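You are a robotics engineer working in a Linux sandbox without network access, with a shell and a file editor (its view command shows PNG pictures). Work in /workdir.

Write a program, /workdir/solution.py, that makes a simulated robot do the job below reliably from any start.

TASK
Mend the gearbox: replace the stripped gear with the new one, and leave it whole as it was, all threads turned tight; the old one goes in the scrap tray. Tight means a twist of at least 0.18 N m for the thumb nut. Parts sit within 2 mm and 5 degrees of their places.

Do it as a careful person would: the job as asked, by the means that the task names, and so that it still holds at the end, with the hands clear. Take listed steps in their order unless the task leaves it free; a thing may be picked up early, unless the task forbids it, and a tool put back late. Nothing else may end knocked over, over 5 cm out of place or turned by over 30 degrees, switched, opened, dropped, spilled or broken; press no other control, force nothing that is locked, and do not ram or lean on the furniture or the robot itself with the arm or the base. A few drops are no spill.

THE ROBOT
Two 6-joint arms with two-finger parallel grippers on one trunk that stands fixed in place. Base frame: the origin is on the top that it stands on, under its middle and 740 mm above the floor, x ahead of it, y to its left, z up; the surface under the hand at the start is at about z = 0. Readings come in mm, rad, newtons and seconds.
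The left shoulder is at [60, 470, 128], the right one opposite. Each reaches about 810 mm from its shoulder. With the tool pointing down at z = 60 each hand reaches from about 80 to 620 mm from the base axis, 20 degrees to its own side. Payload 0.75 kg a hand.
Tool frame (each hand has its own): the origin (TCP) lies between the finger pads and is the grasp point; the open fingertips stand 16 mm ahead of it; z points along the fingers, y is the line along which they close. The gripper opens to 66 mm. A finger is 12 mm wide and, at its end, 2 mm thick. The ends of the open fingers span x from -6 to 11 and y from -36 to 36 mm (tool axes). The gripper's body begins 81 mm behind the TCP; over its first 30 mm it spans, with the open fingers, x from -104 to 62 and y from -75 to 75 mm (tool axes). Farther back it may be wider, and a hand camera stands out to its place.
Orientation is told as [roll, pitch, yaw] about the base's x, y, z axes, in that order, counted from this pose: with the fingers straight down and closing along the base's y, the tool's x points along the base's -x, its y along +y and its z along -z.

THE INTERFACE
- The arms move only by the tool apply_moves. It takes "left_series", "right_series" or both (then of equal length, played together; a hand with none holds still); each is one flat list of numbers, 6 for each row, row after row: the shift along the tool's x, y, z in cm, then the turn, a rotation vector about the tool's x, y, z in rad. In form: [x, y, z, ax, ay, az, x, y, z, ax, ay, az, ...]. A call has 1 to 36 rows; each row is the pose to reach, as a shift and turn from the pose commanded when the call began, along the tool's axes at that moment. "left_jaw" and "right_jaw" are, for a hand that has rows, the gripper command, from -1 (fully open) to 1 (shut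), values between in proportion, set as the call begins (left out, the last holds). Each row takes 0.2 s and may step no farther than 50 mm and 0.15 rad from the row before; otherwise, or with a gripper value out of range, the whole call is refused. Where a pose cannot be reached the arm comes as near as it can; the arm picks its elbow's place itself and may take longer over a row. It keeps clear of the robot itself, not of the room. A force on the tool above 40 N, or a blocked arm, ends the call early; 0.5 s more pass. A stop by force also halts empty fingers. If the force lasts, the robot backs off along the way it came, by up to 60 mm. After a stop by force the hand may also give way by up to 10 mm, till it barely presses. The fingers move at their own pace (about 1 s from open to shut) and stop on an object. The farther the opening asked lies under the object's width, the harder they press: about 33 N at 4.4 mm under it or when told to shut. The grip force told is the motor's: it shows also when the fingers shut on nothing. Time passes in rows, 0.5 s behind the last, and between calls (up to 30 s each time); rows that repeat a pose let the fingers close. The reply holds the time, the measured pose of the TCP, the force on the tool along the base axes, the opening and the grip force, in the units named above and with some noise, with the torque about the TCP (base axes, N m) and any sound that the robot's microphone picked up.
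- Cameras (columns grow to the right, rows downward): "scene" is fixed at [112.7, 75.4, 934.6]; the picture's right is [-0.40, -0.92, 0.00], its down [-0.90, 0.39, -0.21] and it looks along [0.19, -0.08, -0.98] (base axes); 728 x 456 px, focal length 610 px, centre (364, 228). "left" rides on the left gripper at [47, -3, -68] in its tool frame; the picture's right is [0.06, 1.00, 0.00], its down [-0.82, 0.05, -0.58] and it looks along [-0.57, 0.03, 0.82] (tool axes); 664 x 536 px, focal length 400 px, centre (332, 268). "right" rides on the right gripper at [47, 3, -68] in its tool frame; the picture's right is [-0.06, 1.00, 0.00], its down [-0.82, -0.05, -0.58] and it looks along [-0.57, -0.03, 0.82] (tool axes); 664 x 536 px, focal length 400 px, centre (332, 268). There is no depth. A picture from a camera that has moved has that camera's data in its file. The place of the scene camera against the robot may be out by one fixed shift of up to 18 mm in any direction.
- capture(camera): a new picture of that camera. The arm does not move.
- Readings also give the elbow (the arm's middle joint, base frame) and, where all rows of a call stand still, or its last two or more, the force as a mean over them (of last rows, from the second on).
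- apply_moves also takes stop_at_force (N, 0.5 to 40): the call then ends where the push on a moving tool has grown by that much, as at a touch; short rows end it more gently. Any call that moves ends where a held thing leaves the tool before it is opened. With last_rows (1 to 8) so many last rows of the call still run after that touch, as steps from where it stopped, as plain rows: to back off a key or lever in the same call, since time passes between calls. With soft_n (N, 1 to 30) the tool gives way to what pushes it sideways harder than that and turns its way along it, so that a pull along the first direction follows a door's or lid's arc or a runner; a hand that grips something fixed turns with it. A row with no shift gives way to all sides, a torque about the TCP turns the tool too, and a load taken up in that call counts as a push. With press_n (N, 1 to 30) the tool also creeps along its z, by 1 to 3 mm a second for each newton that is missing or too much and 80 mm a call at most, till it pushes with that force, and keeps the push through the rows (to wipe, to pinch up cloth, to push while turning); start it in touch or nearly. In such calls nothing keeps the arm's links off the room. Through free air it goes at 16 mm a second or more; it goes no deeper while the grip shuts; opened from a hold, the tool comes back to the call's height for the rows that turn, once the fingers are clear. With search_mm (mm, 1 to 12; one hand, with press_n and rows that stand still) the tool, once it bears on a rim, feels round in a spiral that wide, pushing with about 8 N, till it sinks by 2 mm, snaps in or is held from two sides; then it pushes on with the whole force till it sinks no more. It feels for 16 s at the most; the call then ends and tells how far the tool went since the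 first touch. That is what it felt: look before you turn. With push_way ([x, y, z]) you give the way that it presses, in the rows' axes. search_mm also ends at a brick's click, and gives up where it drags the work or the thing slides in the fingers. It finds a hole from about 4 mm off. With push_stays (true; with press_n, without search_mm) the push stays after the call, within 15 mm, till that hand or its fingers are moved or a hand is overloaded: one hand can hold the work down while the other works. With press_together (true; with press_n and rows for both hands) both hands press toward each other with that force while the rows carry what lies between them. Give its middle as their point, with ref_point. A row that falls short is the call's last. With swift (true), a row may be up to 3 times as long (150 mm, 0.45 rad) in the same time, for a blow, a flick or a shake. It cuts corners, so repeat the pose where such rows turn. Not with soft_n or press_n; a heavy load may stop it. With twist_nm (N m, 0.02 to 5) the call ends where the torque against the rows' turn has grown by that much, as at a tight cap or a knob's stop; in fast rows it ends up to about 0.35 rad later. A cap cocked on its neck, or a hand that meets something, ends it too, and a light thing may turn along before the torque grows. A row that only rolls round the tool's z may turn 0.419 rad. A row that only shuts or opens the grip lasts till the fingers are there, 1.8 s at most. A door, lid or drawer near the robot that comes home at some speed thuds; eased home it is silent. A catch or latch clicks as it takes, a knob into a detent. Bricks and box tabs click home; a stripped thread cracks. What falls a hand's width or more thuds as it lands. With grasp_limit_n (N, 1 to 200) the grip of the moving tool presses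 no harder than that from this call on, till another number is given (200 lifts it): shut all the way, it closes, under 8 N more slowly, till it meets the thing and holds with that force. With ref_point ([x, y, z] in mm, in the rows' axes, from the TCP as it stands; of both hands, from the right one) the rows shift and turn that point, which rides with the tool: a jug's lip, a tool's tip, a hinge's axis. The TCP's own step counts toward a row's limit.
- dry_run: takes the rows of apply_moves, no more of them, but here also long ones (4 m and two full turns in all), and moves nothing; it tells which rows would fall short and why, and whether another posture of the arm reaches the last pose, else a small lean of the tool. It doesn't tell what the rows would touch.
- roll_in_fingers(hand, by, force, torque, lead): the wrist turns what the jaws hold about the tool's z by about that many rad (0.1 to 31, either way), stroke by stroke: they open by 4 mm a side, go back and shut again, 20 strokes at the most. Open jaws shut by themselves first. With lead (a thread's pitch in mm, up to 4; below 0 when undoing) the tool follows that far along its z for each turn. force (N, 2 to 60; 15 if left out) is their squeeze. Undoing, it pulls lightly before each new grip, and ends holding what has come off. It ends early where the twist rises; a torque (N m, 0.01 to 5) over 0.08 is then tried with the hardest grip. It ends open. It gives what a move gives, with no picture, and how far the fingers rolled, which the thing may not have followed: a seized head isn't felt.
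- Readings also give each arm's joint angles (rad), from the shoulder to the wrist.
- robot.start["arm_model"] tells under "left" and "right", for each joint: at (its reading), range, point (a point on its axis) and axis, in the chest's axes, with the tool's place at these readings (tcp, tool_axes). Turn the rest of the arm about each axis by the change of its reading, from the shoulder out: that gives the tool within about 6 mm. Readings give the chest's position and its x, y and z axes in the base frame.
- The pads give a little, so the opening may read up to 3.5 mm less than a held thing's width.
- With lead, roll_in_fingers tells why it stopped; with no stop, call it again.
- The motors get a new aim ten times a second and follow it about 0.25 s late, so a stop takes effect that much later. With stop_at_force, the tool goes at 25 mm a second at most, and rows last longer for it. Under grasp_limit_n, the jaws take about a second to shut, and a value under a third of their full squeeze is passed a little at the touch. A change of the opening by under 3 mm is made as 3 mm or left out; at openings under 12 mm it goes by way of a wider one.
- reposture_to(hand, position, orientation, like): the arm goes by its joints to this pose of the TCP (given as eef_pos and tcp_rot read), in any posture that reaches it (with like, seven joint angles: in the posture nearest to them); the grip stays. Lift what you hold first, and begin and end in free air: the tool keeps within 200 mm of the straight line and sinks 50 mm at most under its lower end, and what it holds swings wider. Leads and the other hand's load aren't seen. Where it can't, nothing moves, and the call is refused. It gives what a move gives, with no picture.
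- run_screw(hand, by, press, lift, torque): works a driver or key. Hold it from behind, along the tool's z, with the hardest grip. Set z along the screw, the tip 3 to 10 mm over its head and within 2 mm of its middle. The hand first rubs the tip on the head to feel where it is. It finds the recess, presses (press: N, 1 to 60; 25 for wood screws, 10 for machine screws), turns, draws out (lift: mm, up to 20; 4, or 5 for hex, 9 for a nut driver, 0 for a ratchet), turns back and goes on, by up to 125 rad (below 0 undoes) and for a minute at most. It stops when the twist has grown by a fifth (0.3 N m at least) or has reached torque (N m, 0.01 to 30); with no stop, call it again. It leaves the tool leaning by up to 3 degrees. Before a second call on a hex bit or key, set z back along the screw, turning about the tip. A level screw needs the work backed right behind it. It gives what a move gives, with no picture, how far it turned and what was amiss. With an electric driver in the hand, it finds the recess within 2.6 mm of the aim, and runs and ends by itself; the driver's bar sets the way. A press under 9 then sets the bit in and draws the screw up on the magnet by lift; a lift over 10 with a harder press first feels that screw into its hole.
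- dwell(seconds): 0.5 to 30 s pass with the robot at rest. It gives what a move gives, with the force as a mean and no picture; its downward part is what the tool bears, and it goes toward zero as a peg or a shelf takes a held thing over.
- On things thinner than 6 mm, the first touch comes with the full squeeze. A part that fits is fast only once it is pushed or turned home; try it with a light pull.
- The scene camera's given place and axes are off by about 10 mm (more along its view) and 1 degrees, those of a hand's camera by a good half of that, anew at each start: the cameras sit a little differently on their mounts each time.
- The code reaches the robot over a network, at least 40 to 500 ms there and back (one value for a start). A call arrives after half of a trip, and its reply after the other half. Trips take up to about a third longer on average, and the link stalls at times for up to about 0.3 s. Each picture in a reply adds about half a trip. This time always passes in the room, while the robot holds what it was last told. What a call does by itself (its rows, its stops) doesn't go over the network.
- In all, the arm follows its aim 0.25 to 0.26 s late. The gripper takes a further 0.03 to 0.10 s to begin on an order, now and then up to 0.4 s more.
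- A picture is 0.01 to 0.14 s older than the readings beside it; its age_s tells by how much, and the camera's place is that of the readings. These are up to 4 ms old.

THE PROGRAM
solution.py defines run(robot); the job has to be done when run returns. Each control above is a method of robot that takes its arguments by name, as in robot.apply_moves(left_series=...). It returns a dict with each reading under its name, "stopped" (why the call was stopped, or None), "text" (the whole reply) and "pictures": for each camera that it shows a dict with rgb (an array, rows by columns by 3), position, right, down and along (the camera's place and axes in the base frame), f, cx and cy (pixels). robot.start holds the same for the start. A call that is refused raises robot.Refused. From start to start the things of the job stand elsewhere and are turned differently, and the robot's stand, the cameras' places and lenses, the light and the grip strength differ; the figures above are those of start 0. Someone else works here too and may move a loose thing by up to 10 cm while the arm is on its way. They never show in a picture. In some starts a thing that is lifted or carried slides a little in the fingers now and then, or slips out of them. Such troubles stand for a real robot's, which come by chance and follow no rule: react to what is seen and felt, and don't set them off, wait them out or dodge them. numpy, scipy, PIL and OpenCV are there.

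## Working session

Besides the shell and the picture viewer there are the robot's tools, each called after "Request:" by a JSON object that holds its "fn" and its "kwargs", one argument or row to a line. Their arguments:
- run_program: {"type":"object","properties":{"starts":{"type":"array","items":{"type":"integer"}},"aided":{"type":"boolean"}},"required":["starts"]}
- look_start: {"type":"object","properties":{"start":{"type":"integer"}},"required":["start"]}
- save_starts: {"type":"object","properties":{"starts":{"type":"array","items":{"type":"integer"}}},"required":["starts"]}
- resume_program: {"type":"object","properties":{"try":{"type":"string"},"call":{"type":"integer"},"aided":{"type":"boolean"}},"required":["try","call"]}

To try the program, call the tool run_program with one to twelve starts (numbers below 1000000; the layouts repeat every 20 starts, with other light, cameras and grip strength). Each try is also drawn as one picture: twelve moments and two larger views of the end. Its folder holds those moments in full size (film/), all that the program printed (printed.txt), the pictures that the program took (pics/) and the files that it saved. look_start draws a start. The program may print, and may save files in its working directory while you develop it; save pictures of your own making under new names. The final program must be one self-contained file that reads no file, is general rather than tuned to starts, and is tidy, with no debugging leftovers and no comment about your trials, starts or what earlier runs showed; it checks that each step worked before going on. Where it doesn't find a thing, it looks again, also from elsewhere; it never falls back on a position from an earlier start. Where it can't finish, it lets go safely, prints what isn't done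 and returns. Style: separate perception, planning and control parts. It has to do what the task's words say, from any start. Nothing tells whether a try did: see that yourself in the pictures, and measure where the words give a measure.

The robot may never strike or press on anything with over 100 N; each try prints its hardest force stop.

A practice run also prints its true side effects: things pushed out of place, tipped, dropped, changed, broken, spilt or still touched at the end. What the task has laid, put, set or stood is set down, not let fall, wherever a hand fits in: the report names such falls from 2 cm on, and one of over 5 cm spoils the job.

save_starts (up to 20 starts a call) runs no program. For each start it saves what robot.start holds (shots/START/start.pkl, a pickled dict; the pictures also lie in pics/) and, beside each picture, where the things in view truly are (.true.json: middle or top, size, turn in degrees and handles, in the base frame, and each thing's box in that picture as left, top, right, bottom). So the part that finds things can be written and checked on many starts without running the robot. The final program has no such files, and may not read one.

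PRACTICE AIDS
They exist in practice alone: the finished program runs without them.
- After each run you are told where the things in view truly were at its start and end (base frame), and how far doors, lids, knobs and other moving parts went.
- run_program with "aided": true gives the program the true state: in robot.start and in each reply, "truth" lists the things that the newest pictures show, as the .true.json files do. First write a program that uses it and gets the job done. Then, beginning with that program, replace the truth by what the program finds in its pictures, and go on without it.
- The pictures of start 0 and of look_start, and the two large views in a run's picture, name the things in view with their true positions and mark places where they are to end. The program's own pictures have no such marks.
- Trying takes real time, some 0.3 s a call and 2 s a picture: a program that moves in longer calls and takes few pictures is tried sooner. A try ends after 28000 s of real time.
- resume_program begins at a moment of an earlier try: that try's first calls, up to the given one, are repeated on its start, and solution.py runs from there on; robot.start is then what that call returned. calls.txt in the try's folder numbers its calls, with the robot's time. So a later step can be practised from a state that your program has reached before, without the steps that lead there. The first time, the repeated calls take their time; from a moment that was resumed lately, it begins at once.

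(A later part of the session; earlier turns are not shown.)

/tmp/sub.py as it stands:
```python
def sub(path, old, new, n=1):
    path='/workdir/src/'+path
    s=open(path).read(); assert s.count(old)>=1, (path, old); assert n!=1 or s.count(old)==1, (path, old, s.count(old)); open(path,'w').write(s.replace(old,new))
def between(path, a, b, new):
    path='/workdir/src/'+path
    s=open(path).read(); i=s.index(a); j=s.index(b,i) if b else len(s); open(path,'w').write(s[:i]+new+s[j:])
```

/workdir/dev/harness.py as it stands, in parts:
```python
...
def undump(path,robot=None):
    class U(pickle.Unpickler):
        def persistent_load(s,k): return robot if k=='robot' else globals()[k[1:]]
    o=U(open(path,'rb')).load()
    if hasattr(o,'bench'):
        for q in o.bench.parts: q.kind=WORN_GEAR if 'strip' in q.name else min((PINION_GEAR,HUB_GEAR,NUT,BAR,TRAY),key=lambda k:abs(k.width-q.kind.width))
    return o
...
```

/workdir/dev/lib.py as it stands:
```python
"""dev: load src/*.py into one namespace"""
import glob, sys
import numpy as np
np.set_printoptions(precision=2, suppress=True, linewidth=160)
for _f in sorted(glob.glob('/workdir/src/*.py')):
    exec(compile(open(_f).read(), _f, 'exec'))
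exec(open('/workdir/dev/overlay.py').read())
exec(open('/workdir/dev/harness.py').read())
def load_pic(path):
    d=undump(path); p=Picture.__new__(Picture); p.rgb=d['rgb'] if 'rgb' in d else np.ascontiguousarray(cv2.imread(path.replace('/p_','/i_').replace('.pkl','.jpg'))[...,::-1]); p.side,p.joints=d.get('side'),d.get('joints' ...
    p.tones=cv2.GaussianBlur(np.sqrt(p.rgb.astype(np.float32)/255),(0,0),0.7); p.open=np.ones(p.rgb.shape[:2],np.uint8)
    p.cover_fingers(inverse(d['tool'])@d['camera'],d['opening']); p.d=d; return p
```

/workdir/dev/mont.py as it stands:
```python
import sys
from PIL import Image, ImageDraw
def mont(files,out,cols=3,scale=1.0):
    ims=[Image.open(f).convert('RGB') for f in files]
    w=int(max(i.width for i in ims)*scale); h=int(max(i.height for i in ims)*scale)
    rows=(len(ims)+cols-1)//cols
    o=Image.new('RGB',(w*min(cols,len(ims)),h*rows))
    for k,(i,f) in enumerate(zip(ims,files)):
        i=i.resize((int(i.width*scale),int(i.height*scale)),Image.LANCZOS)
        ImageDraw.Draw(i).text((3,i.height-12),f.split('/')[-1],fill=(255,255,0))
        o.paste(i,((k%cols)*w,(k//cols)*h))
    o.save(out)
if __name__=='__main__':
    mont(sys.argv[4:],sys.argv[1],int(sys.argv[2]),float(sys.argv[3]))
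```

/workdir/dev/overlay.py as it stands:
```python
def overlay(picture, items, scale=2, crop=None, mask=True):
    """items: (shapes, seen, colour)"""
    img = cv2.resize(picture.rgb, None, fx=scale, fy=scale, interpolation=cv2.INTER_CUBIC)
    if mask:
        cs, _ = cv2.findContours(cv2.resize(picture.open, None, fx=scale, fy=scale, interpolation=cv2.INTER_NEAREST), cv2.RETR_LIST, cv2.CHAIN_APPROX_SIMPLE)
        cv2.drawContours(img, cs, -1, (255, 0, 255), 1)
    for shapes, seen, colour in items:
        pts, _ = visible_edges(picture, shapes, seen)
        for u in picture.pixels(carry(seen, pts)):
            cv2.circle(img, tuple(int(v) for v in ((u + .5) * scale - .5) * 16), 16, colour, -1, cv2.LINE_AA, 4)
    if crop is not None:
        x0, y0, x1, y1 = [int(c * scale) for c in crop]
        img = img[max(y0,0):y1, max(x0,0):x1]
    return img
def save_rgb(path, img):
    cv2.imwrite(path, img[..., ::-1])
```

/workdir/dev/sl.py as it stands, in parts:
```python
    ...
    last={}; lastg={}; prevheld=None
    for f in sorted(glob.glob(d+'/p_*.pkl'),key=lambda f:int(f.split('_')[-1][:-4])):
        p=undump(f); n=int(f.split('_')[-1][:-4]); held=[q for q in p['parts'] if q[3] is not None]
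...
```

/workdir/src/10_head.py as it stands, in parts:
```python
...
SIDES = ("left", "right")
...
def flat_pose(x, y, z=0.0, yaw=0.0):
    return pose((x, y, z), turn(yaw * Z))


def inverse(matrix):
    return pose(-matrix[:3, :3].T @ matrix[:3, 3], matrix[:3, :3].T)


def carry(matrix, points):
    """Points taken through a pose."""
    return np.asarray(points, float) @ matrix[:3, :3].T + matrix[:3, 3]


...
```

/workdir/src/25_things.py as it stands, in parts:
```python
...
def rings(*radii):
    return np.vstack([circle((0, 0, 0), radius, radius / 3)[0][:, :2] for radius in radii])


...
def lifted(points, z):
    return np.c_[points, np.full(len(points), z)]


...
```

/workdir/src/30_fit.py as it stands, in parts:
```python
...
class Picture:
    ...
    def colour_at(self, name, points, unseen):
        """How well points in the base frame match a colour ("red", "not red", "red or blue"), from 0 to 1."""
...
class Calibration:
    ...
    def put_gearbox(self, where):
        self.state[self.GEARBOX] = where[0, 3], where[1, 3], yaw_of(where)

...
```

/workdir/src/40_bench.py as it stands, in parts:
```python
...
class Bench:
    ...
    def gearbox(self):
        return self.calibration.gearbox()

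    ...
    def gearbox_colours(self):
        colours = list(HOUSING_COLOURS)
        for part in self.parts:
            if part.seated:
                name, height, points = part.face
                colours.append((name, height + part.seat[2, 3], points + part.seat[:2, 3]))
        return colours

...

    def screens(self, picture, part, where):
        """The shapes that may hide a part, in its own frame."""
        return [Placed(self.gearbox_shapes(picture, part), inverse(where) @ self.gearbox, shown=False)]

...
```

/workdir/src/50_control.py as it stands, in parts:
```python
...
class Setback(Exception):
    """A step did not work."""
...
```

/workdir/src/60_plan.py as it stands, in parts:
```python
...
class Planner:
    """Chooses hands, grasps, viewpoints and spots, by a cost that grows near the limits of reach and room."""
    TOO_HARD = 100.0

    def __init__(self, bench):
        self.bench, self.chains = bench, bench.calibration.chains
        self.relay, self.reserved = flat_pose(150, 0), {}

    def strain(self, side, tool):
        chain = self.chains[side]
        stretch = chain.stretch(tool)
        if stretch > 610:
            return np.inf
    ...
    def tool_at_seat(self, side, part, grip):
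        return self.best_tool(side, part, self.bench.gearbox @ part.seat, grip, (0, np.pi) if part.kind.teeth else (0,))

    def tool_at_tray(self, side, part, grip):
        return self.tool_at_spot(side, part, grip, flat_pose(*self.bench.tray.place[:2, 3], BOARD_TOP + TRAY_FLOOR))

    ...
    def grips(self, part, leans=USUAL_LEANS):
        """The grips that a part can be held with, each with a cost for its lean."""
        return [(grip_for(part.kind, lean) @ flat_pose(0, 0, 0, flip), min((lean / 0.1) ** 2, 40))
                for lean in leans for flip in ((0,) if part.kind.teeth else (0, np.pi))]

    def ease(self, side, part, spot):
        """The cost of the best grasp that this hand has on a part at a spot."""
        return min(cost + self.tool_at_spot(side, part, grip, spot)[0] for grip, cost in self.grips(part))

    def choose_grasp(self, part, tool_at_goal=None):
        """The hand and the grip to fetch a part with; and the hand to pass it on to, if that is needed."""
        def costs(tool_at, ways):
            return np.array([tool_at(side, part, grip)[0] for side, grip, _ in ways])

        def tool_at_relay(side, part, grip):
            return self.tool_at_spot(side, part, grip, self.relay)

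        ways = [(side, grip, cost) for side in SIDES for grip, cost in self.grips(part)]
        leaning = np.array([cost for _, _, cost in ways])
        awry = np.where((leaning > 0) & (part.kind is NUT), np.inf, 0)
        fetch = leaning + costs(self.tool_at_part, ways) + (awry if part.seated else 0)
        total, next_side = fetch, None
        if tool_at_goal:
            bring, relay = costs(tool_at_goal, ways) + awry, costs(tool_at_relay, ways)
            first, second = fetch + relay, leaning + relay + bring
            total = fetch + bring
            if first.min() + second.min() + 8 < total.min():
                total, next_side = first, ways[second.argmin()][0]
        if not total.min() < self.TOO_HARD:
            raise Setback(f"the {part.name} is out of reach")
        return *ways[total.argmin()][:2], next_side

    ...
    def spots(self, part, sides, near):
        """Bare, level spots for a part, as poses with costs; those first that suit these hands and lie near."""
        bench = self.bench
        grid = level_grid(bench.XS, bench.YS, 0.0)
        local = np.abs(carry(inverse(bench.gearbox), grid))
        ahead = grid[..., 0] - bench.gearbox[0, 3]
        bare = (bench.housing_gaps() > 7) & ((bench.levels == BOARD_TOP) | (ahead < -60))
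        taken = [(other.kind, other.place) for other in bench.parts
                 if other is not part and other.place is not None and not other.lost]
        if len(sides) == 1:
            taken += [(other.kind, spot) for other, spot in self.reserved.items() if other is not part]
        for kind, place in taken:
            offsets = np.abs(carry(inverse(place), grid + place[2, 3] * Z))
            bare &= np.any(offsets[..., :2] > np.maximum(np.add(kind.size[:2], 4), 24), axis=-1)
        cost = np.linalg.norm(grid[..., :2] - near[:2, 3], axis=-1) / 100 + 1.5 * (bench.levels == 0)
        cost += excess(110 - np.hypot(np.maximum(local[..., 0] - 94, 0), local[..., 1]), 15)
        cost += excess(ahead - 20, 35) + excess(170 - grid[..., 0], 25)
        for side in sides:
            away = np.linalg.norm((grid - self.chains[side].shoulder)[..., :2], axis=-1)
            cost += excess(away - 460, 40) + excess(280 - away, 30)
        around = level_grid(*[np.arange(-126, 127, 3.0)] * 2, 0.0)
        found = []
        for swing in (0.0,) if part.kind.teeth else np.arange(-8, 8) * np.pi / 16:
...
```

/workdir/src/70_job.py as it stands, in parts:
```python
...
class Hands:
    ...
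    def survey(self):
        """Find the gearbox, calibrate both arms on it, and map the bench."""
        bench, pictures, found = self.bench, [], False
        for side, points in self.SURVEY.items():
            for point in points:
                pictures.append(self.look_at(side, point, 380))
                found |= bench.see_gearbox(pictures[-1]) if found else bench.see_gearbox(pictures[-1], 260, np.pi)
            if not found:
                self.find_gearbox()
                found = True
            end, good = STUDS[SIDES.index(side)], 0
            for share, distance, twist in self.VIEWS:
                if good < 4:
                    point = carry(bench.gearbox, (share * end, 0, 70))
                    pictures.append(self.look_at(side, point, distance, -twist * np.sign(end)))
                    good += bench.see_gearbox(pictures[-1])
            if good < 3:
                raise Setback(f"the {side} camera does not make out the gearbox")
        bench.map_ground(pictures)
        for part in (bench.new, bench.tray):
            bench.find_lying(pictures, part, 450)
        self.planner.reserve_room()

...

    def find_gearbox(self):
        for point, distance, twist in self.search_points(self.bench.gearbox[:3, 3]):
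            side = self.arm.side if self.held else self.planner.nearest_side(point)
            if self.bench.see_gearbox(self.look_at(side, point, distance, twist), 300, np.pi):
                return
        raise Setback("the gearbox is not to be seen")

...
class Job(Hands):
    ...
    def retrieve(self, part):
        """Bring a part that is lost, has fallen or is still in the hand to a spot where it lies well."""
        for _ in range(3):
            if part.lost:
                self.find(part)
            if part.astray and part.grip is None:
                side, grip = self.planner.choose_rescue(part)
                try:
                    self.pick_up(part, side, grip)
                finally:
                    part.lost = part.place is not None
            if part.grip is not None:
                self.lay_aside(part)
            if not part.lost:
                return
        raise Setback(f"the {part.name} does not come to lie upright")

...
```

View /tmp/m.png

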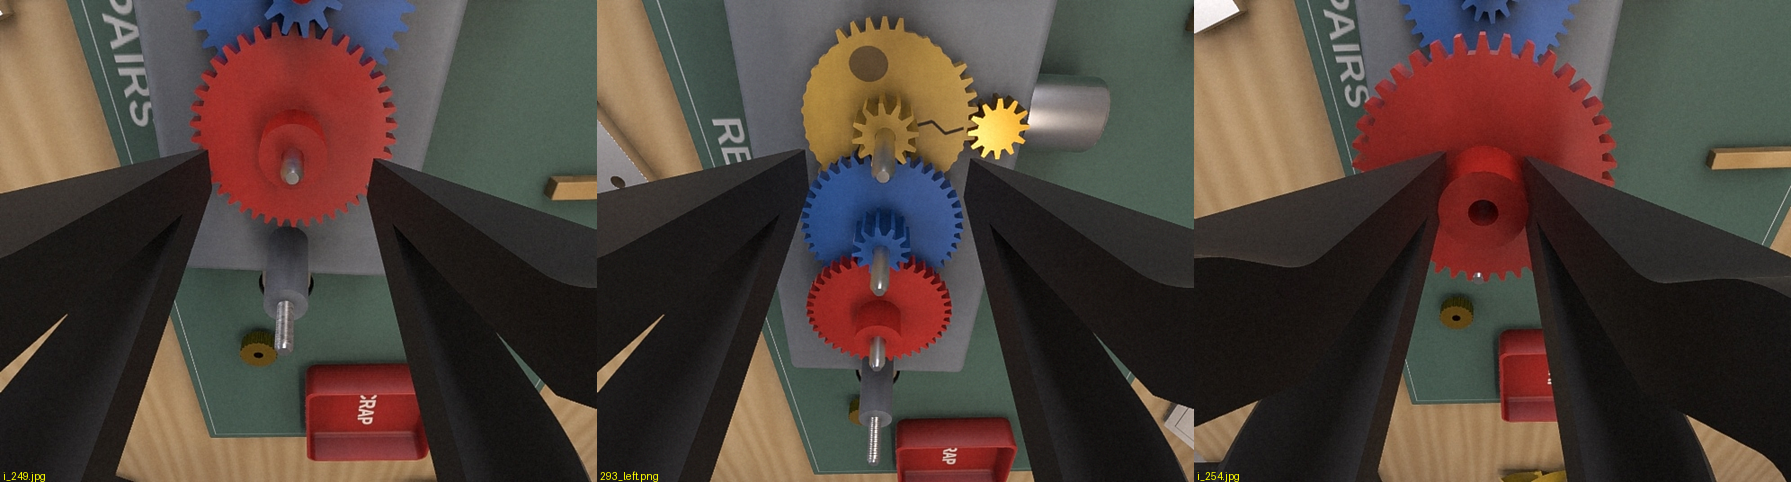

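```bash
cd /workdir && cat dev/harness.py | head -70; cat dev/t4.py; cat dev/t5.py; cat > /tmp/a.py <<'E'
exec(open('/workdir/dev/lib.py').read())
job=undump('/workdir/runs/042_start313/ck_355.pkl'); b,p=job.bench,job.planner
print('relay',p.relay[:3,3],{k.name:v[:3,3] for k,v in p.reserved.items()})
for q in b.parts: print(q.name,None if q.place is None else q.place[:3,3])
print([p.ease(s,b.old,p.relay) for s in SIDES])
for c,s in p.spots(b.old,SIDES,b.gearbox): print('%.1f'%c,s[:3,3],[round(p.ease(h,b.old,s),1) for h in SIDES])
for h in SIDES: print(h,'seat',min(c+p.tool_at_seat(h,b.old,g)[0] for g,c in p.grips(b.old)),'tray',min(c+p.tool_at_tray(h,b.old,g)[0] for g,c in p.grips(b.old)))
im=np.where(np.isnan(b.levels),0,np.where(b.levels>0,255,128)).astype(np.uint8)[::-1,::-1]
cv2.imwrite('/tmp/m.png',cv2.resize(im,None,fx=3,fy=3,interpolation=0))
E
python3 /tmp/a.py
```

```text
# ---------------------------------------------------------------- dev harness
import pickle, sys, os, time
np.set_printoptions(precision=2, suppress=True, linewidth=170)
exec(open('/workdir/dev/overlay.py').read())
class Spy:
    """counts calls, logs replies"""
    def __init__(s, robot, n=0):
        s._r=robot; s.start=robot.start; s.Refused=robot.Refused; s.n=n; s.log=open('replies.txt','w'); s.truth=robot.start.get('truth'); s.last=robot.start
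    def __getattr__(s, name):
        f=getattr(s._r,name)
        def call(**kw):
            s.n+=1
            short={k:(v if not k.endswith('series') else '%d rows last %s'%(len(v)//6,v[-6:])) for k,v in kw.items()}
            s.log.write('#%d %s %s\n'%(s.n,name,short))
            try: r=f(**kw)
            except Exception as e:
                s.log.write('REFUSED %s\n'%e); s.n-=REFUSED_UNCOUNTED; raise
            if name!='capture':
                s.last=r if 'left_eef_pos' in r else s.last
                side=kw.get('hand') or ('left' if 'left_series' in kw else 'right')
                other='right_' if side=='left' else 'left_'
                s.log.write('   '+' | '.join(l for l in r['text'].split('\n') if not l.startswith((other,'chest',side+'_elbow')) and 'joints allow' not in l).replace(side+'_','')+'\n')
            s.log.flush()
            if r.get('truth'): s.truth=r['truth']
            return r
        return call
REFUSED_UNCOUNTED=0
def truth_of(robot,name): return [t for t in robot.truth if t['name']==name]
def extra(reply):
    return [l for l in reply['text'].split('\n') if not l.startswith(('left_','right_','chest','t:')) and 'joints allow' not in l]
class _P(pickle.Pickler):
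    def persistent_id(s,o):
        if isinstance(o,Spy): return 'robot'
        if isinstance(o,Kind): return 'G'+[k for k in ('PINION_GEAR','HUB_GEAR','WORN_GEAR','NUT','BAR','TRAY') if globals()[k] is o][0]
        if isinstance(o,type) and globals().get(o.__name__) is o and o.__module__==Arm.__module__: return 'G'+o.__name__
        if callable(o) and getattr(o,'__module__',None)==Arm.__module__ and globals().get(getattr(o,'__name__',''),None) is o: return 'G'+o.__name__
def dump(path,obj):
    with open(path,'wb') as f: _P(f).dump(obj)
def undump(path,robot=None):
    class U(pickle.Unpickler):
        def persistent_load(s,k): return robot if k=='robot' else globals()[k[1:]]
    o=U(open(path,'rb')).load()
    if hasattr(o,'bench'):
        for q in o.bench.parts: q.kind=WORN_GEAR if 'strip' in q.name else min((PINION_GEAR,HUB_GEAR,NUT,BAR,TRAY),key=lambda k:abs(k.width-q.kind.width))
    return o
def checkpoint(robot,obj,label=''):
    dump('ck_%d.pkl'%robot.n,obj); print('CK',robot.n,label)
exec(open('/workdir/dev/lib.py').read())
import time
def plan(path,verbose):
    job=undump(path); b=job.bench; pl=job.planner; out=[]; worst=[0]
    if b.levels.shape[0]<len(b.XS): b.levels=np.vstack([b.levels[:1]]*10+[b.levels])
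    pl.relay,pl.reserved=flat_pose(150,0),{}; t=time.time(); pl.reserve_room(); out.append('%.1fs'%(time.time()-t))
    def step(q,goal=None,depth=0):
        side,grip,nxt=pl.choose_grasp(q,goal); direct=not nxt; c,tool=pl.tool_at_part(side,q,grip); o='%s:%s'%(q.name.split()[0][:3]+'N'*(q.kind is NUT),side[0].upper())
        l=tilt_of(tool@pose(axes=TOOL_DOWN)); o+=('~%.2f'%l if l>.02 else '')+('!%.0f'%c if c>2 else '')
        near=b.pose_of(q); q.seated=False; q.grip=grip; q.place=None
        if goal is None or not direct:
            spot,tool=pl.choose_spot(side,q,grip,near,nxt); q.place=tool@grip; o+='>(%.0f,%.0f%s)'%(spot[0,3],spot[1,3],'t'*int(spot[2,3]==0))
        else:
            c=goal(side,q,grip)[0]; o+='>!%.0f'%c if c>2 else ''; q.seated=q is not b.old; q.place=None if q.seated else b.tray.place
        q.grip=None; out.append(o)
        if not direct:
            if depth>1: raise Setback('loop')
            step(q,goal,depth+1)
    try:
        for q in (*b.nuts,b.bar,b.red,b.blue): step(q)
        step(b.old,pl.tool_at_tray)
        for q in (b.new,b.blue,b.red,b.bar,*b.nuts): step(q,pl.tool_at_seat)
    except Setback as e: out.append('FAIL %s'%e)
    print(path.split('/')[1][-3:],' '.join(out))
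for d in sys.argv[1:]:
    cks=sorted(glob.glob(d+'/ck_*.pkl'),key=lambda f:int(f.split('_')[-1][:-4])); plan(cks[1],0)
exec(open('/workdir/dev/lib.py').read())
def draw_map(b,extra=()):
    im=np.zeros(b.levels.shape+(3,),np.uint8); im[b.levels==0]=(90,150,200); im[b.levels==10]=(80,160,80)
    im=np.ascontiguousarray(im[::-1,::-1]); im=cv2.resize(im,None,fx=2,fy=2,interpolation=0)
    P=lambda p:(int((b.YS[-1]-p[1])/1.5),int((b.XS[-1]-p[0])/1.5))
    def poly(w,hx,hy,c): cv2.polylines(im,[np.array([P(q) for q in carry(w,[(-hx,-hy,0),(hx,-hy,0),(hx,hy,0),(-hx,hy,0)])])],True,c,1)
    poly(b.gearbox,113,52,(255,255,255))
    for s in (470,-470): cv2.circle(im,P((60,s)),int(560/1.5),(0,255,255),1)
    for q,w in [(q,q.place) for q in b.parts if q.place is not None]+list(extra):
        if q.kind.teeth: cv2.circle(im,P(w[:3,3]),int(q.kind.size[0]/1.5),(255,0,255),2)
        else: poly(w,*q.kind.size[:2],(255,0,255))
    return im
def ck(d,k=1): return undump(sorted(glob.glob(d+'/ck_*.pkl'),key=lambda f:int(f.split('_')[-1][:-4]))[k])
if __name__=='__main__':
    ims=[draw_map(ck(d).bench) for d in sys.argv[1:]]
    cv2.imwrite('/tmp/m.png',np.vstack([np.hstack(ims[i:i+2]) for i in range(0,len(ims),2)]))
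relay [139.   0.   0.] {'stripped gear': array([139.,   0.,   0.]), 'bar': array([289., 252.,  10.])}
left nut [338.39 220.25  11.29]
right nut [ 250.12 -161.67   11.47]
bar [278.74 243.59  10.46]
red gear [145.95 -77.     1.4 ]
blue gear [136.52  74.05   0.64]
stripped gear None
new gear [286.79 361.67   5.53]
scrap tray [ 335.86 -174.      8.19]
[np.float64(0.004314827350826475), np.float64(0.004032333644418111)]
22.8 [130. 150.   0.] [np.float64(0.0), np.float64(23.5)]
23.1 [ 139. -153.    0.] [np.float64(26.0), np.float64(0.0)]
24.7 [ 115. -147.    0.] [np.float64(20.8), np.float64(0.0)]
27.5 [130. 171.   0.] [np.float64(0.0), inf]
27.9 [ 151. -177.    0.] [inf, np.float64(0.0)]
29.8 [ 127. -177.    0.] [inf, np.float64(0.0)]
33.1 [127. 192.   0.] [np.float64(0.0), inf]
34.2 [ 151. -201.    0.] [inf, np.float64(0.0)]
36.0 [ 127. -201.    0.] [inf, np.float64(0.0)]
38.7 [421.  75.  10.] [np.float64(2.3), inf]
39.1 [127. 213.   0.] [np.float64(0.0), inf]
41.1 [397. 132.  10.] [np.float64(0.0), inf]
41.6 [ 151. -225.    0.] [inf, np.float64(0.0)]
41.9 [421.  96.  10.] [np.float64(0.5), inf]
43.7 [ 127. -225.    0.] [inf, np.float64(0.0)]
44.8 [418. 117.  10.] [np.float64(0.0), inf]
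left seat 0.041939905799264786 tray inf
right seat 11.406936479839276 tray 0.0001823043344366431
```

View /tmp/m.png

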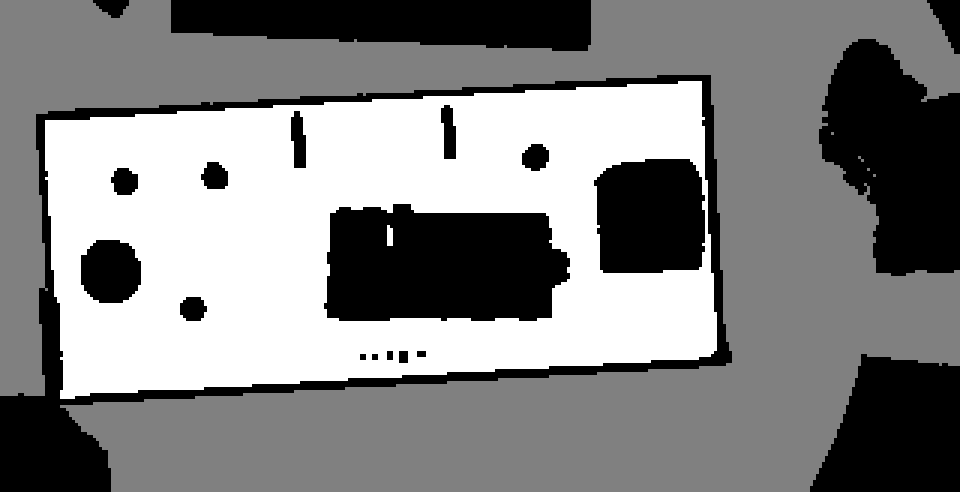

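```bash
cd /workdir
P=runs/041_start317/pics; L=$(ls $P/*.png | tail -9); echo $L; python3 dev/mont.py /tmp/m.png 3 0.7 $L; cat dev/cases.py dev/z7.py
```

```text
runs/041_start317/pics/285_left.png runs/041_start317/pics/287_left.png runs/041_start317/pics/293_left.png runs/041_start317/pics/300_left.png runs/041_start317/pics/302_left.png runs/041_start317/pics/305_left.png runs/041_start317/pics/308_left.png runs/041_start317/pics/310_left.png runs/041_start317/pics/312_left.png
exec(open('/workdir/dev/lib.py').read())
CASES=[]
for run in sorted(glob.glob('/workdir/runs/031_*')):
    for c in undump(run+'/cases.pkl'): c['run']=run; c['id']='%s#%d'%(run[-3:],c['pics'][0]); CASES.append(c)
_B={}
def bench_at(run,p):
    if run not in _B: _B[run]=undump(run+'/bench.pkl')
    b=_B[run].bench; b.calibration=p.d['cal']
    for q,(nm,seated,place,grip,lost) in zip(b.parts,p.d['parts']): q.seated,q.place,q.grip,q.lost=seated,place,grip,lost
    return b
def pics(c): return [load_pic('%s/p_%03d.pkl'%(c['run'],n)) for n in c['pics']]
def crop(p,point,half,size=300,img=None):
    u=p.pixels(carry(inverse(p.camera),np.array(point,float))); d=np.linalg.norm(p.camera[:3,3]-point); h=half*p.focal/d
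    M=np.array([[size/2/h,0,size/2-u[0]*size/2/h],[0,size/2/h,size/2-u[1]*size/2/h]])
    return cv2.warpAffine(p.rgb if img is None else img,M,(size,size),flags=cv2.INTER_CUBIC)
def sheet(ims,cols,path):
    ims=list(ims)+[np.zeros_like(ims[0])]*(-len(ims)%cols); save_rgb(path,np.vstack([np.hstack(ims[i:i+cols]) for i in range(0,len(ims),cols)]))
def label(im,t): cv2.putText(im,t,(3,14),0,.45,(255,255,0),1,cv2.LINE_AA); return im
exec(open('/workdir/dev/cases.py').read())
from multiprocessing import Pool
def one(c):
    P=pics(c); b=bench_at(c['run'],P[0]); part=[q for q in b.parts if q.name==c['part']][0]; t=c['truth']; pl=Planner(b)
    G=b.guess_poses(P[-2:]+P[:1],part,np.array(t['centre']),20)
    if not G or not b.see_astray(P[-2:]+P[:1] if part.kind.teeth else P[:3],part,G[0]): return c['id']+' unseen'
    t0=time.time(); o='%s %-9s t%3d at %s'%(c['id'],c['part'][:9],np.degrees(tilt_of(part.place)),carry(inverse(b.gearbox),part.place[:3,3]).round(0))
    try:
        side,grip=pl.choose_rescue(part); cost,tool=pl.tool_at_part(side,part,grip)
        o+=' %s lean %.2f tilt %.2f cost %.0f crowd %.0f q %s %.0fs'%(side,np.arccos(-grip[2,2]),np.pi-tilt_of(tool),cost,pl.crowding(tool,part,grip),pl.chains[side].posture(tool)[3:].round(1),time.time()-t0)
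        if abs(lean_of(grip))>UNDERNEATH:
            part.grip=grip; t0=time.time(); offer,take=pl.choose_meeting(side,part)
            o+='\n      meet %s %s  %s %s %.0fs'%(offer[:3,2],pl.chains[side].posture(offer),take[:3,2],pl.chains[other_side(side)].posture(take),time.time()-t0)
    except Setback as e: o+=' !! %s'%e
    return o
if __name__=='__main__':
    cv2.setNumThreads(1)
    with Pool(2) as pool:
        for l in pool.imap(one,[c for c in CASES if c['truth'] and c['truth']['centre'][2]>-20 and (c['truth']['tilt']>8 or c['truth']['centre'][2]>35)]): print(l,flush=True)
```

View /tmp/m.png

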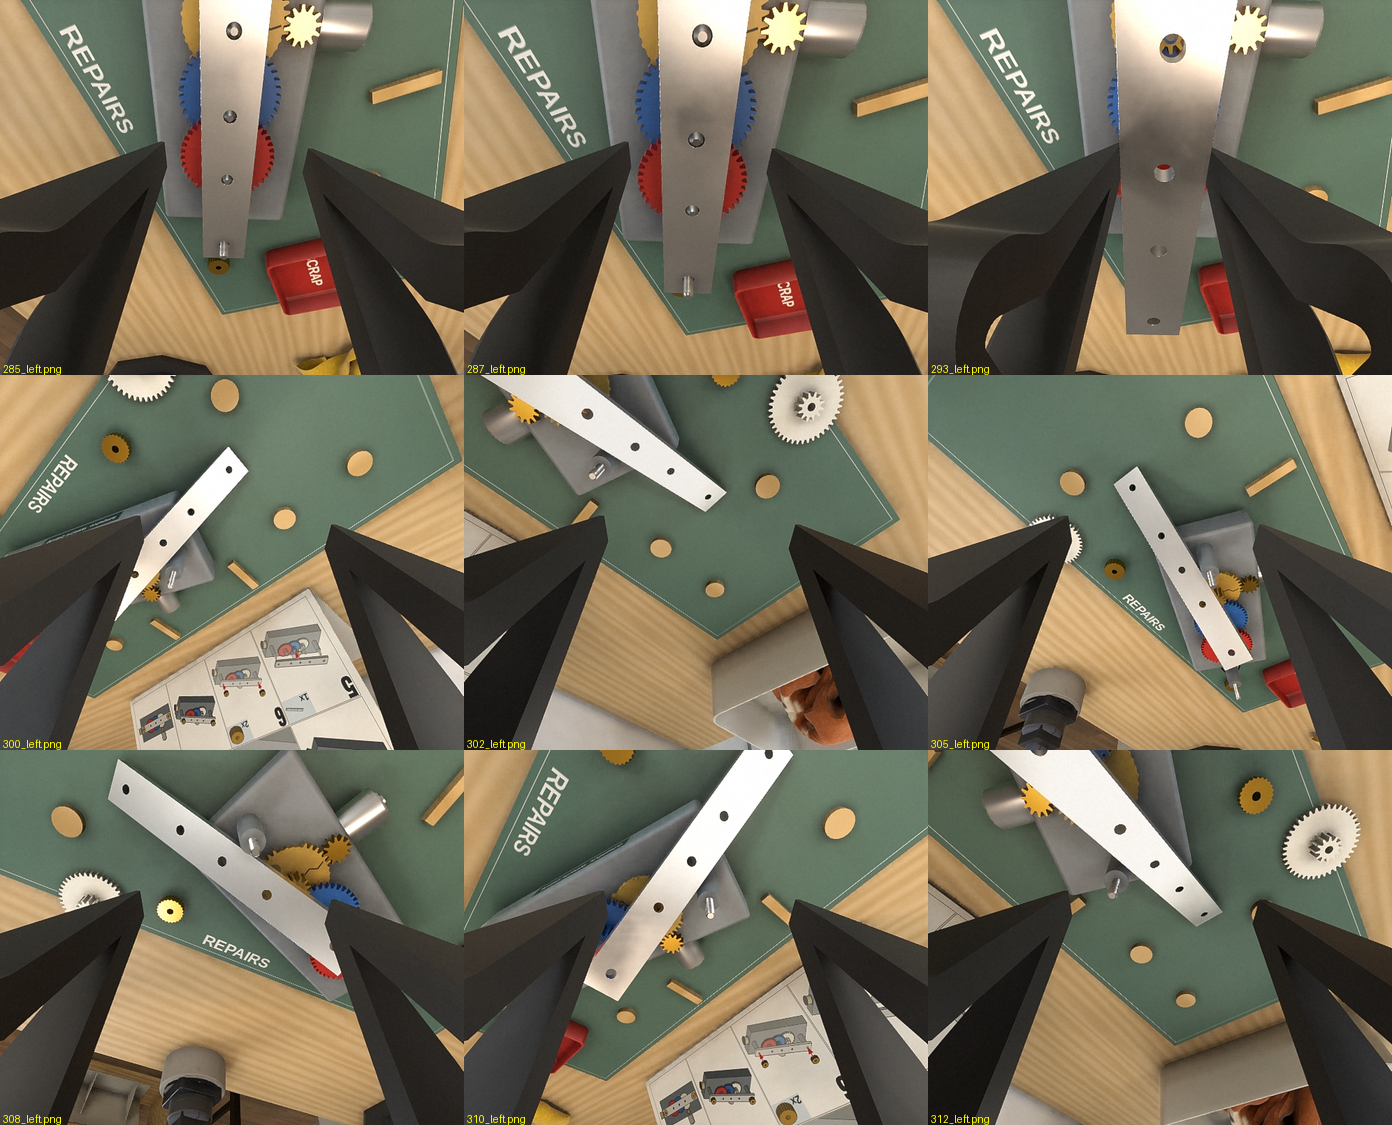

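```bash
cd /workdir && cat > /tmp/e.py <<'E'
exec(open('/workdir/dev/sub.py').read())
sub('40_bench.py','''    def screens(self, picture, part, where):''','''    def orient_gearbox(self, pictures):
        """The closed gearbox has the same outline either way round; the gears' colours tell which end is which."""
        def match(gearbox):
            return sum(picture.colour_at(name, carry(gearbox, lifted(points, z)), 0).sum()
                       for picture in map(self.aim_picture, pictures)
                       for name, z, points in self.gearbox_colours() if name in (self.red.colour, self.old.colour))
        self.calibration.put_gearbox(max(self.gearbox, self.gearbox @ flat_pose(0, 0, 0, np.pi), key=match))

    def screens(self, picture, part, where):''')
E
cat dev/sub.py; python3 /tmp/e.py; cat > dev/z9.py <<'E'
exec(open('/workdir/dev/lib.py').read())
from multiprocessing import Pool
def one(d):
    cks=sorted(glob.glob(d+'/ck_*.pkl'),key=lambda f:int(f.split('_')[-1][:-4]))
    if len(cks)<2 or int(cks[0].split('_')[-1][:-4])>1: return None
    n=int(cks[1].split('_')[-1][:-4]); b=undump(cks[1]).bench
    P=[load_pic(f) for f in sorted(glob.glob(d+'/p_*.pkl')) if int(f.split('_')[-1][:-4])<n]
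    def match(g,P): return sum(p.colour_at(name,carry(g,lifted(pts,z)),0).sum() for p in map(b.aim_picture,P) for name,z,pts in b.gearbox_colours() if name in('red','brass'))
    F=b.gearbox@flat_pose(0,0,0,np.pi)
    return '%s %4.0f/%3.0f %4.0f/%3.0f'%(d[-12:].replace('_start',':'),match(b.gearbox,P[:2]),match(F,P[:2]),match(b.gearbox,P[:8]),match(F,P[:8]))
if __name__=='__main__':
    cv2.setNumThreads(1)
    with Pool(2) as pool: print(' | '.join(l for l in pool.imap(one,sorted(glob.glob('/workdir/runs/03[6-9]_*')+glob.glob('/workdir/runs/042_*'))) if l))
E
python3 dev/z9.py
```

```text
def sub(path, old, new, n=1):
    path='/workdir/src/'+path
    s=open(path).read(); assert s.count(old)>=1, (path, old); assert n!=1 or s.count(old)==1, (path, old, s.count(old)); open(path,'w').write(s.replace(old,new))
def between(path, a, b, new):
    path='/workdir/src/'+path
    s=open(path).read(); i=s.index(a); j=s.index(b,i) if b else len(s); open(path,'w').write(s[:i]+new+s[j:])
036:160   72/ 58  469/341 | 036:161   49/ 36  487/359 | 036:164  133/117  539/404 | 036:166   80/ 79  455/346 | 036:168  148/111  644/471 | 036:169  130/ 95  460/321 | 036:173  130/115  510/385 | 036:174  137/110  579/434 | 036:175  185/152  570/415 | 036:177   84/ 73  478/353 | 036:178  113/ 91  485/356 | 036:179  187/154  693/532 | 037:180   64/ 52  444/323 | 037:182   54/ 43  450/333 | 037:183   81/ 66  506/383 | 037:185   68/ 60  367/266 | 037:187   68/ 53  447/322 | 037:190  110/ 96  487/362 | 037:191   22/  4  350/243 | 037:192  120/ 97  536/397 | 037:195  181/152  581/424 | 037:196  147/110  612/449 | 037:197   56/ 38  448/316 | 037:199  142/119  578/432 | 038:201   56/ 36  448/320 | 038:202   86/ 78  529/406 | 038:204  129/116  522/395 | 038:206   81/ 75  427/306 | 038:208  160/114  646/467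 | 038:209  122/ 92  451/317 | 038:213  111/ 94  526/401 | 038:218   98/ 76  448/323 | 038:219  143/119  608/461 | 038:239  173/142  649/488 | 039:179  186/154  691/533 | 039:199  140/118  572/432 | 039:221   35/ 15  400/273 | 039:222   50/ 41  408/300 | 039:226  128/120  584/461 | 039:228  147/110  628/458 | 039:229  138/111  397/293 | 039:230  110/103  533/406 | 039:235  179/153  606/433 | 039:238  111/ 87  485/353 | 039:259  151/130  604/458 | 039:279  139/117  592/445 | 042:313  110/ 96  450/343 | 042:317   51/ 34  414/284 | 042:323   50/ 40  430/299
```

```bash
cd /workdir && cat > /tmp/e.py <<'E'
exec(open('/workdir/dev/sub.py').read())
between('40_bench.py','    def orient_gearbox','    def screens','''    def orient_gearbox(self, pictures):
        """The closed gearbox has the same outline either way round; the gears' colours tell which end is which."""
        def match(gearbox):
            return sum(picture.colour_at(gear.colour, carry(gearbox @ gear.seat, lifted(rings(20, 23, 26), 6)), 0).sum()
                       for picture in map(self.aim_picture, pictures) for gear in (self.red, self.old))
        self.calibration.put_gearbox(max(self.gearbox, self.gearbox @ flat_pose(0, 0, 0, np.pi), key=match))

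''')
sub('70_job.py','''                self.find_gearbox()
                found = True
''','''                self.find_gearbox(np.pi)
                found = True
''')
sub('70_job.py','''                raise Setback(f"the {side} camera does not make out the gearbox")
''','''                raise Setback(f"the {side} camera does not make out the gearbox")
            bench.orient_gearbox(pictures)
''')
sub('70_job.py','''    def find_gearbox(self):
''','''    def find_gearbox(self, swing=np.pi / 2):
        """Look for the gearbox until it is seen, turned by no more than swing from how it stood."""
''')
sub('70_job.py','distance, twist), 300, np.pi):','distance, twist), 300, swing):')
# relay
sub('60_plan.py','''    def choose_grasp(self, part, tool_at_goal=None):
        """The hand and the grip to fetch a part with; and the hand to pass it on to, if that is needed."""''','''    def choose_grasp(self, part, tool_at_goal=None, detour=0.0):
        """The hand and the grip to fetch a part with; and the hand to pass it on to, if that is worth the detour."""''')
sub('60_plan.py','second.min() + 8 < total.min()','second.min() + detour < total.min()')
sub('70_job.py','''        for _ in range(3):
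            side, grip, next_side = self.planner.choose_grasp(part, tool_at_goal)
''','''        for detour in self.planner.DETOURS:
            side, grip, next_side = self.planner.choose_grasp(part, tool_at_goal, detour)
''')
sub('60_plan.py','''    TOO_HARD = 100.0
''','''    TOO_HARD = 100.0
    DETOURS = (8.0, 40.0, TOO_HARD)     # the cost of passing a part on: the first time, the second, the third
''')
sub('60_plan.py','''        taken = [(other.kind, other.place) for other in bench.parts
                 if other is not part and other.place is not None and not other.lost]
        if len(sides) == 1:
            taken += [(other.kind, spot) for other, spot in self.reserved.items() if other is not part]
        for kind, place in taken:
            offsets = np.abs(carry(inverse(place), grid + place[2, 3] * Z))
            bare &= np.any(offsets[..., :2] > np.maximum(np.add(kind.size[:2], 4), 24), axis=-1)
''','''        taken = [(other.kind, other.place, 4) for other in bench.parts
                 if other is not part and other.place is not None and not other.lost]
        if len(sides) == 1:
            taken += [(other.kind, spot, 14) for other, spot in self.reserved.items() if other is not part]
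        for kind, place, margin in taken:
            offsets = np.abs(carry(inverse(place), grid + place[2, 3] * Z))
            bare &= np.any(offsets[..., :2] > np.maximum(np.add(kind.size[:2], margin), 24), axis=-1)
''')
E
python3 /tmp/e.py; sed -i 's/side,grip,nxt=pl.choose_grasp(q,goal)/side,grip,nxt=pl.choose_grasp(q,goal,pl.DETOURS[depth])/' dev/t4.py
sed -i "s/def match(g,P): .*/def match(g,P): return sum(p.colour_at(q.colour,carry(g@q.seat,lifted(rings(20,23,26),6)),0).sum() for p in map(b.aim_picture,P) for q in (b.red,b.old))/; s/match(b.gearbox,P\[:2\]),match(F,P\[:2\]),match(b.gearbox,P\[:8\]),match(F,P\[:8\])/match(b.gearbox,P[:6]),match(F,P[:6]),match(b.gearbox,P),match(F,P)/" dev/z9.py; python3 dev/z9.py; nproc
```

```text
036:160  136/  4  323/  4 | 036:161  145/  2  326/  2 | 036:164  155/ 15  346/ 15 | 036:166  128/ 23  320/ 23 | 036:168  189/  7  397/  7 | 036:169  168/  3  359/  3 | 036:173  157/ 14  331/ 14 | 036:174  162/  4  349/  4 | 036:175  167/ 14  365/ 14 | 036:177  140/  6  315/  6 | 036:178  170/  9  351/  9 | 036:179  194/ 21  390/ 21 | 037:180  129/  3  314/  3 | 037:182  133/ 13  317/ 13 | 037:183  154/  8  325/  8 | 037:185  128/  8  299/  8 | 037:187  144/  6  325/  6 | 037:190  149/ 22  320/ 22 | 037:191  160/  0  300/  0 | 037:192  169/ 15  350/ 15 | 037:195  170/ 11  364/ 11 | 037:196  178/  3  375/  3 | 037:197  146/  1  311/  1 | 037:199  158/ 25  365/ 25 | 038:201  155/  3  326/  3 | 038:202  137/  9  321/  9 | 038:204  142/ 15  331/ 15 | 038:206  139/ 22  330/ 22 | 038:208  196/  9  404/  9 | 038:209  171/  6  351/  6 | 038:213  158/ 13  333/ 13 | 038:218  163/  6  328/  6 | 038:219  167/ 28  371/ 28 | 038:239  193/ 27  398/ 27 | 039:179  193/ 26  390/ 26 | 039:199  160/ 25  366/ 25 | 039:221  151/  1  309/  1 | 039:222  129/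 22  357/ 22 | 039:226  153/ 27  334/ 27 | 039:228  180/  7  396/  7 | 039:229  160/  6  313/  6 | 039:230  129/ 23  328/ 23 | 039:235  169/ 14  388/ 14 | 039:238  174/ 10  347/ 10 | 039:259  159/ 22  363/ 22 | 039:279  164/ 26  369/ 26 | 042:313  153/ 12  306/ 12 | 042:317  145/  0  313/  0 | 042:323  122/  6  327/  6
2
```

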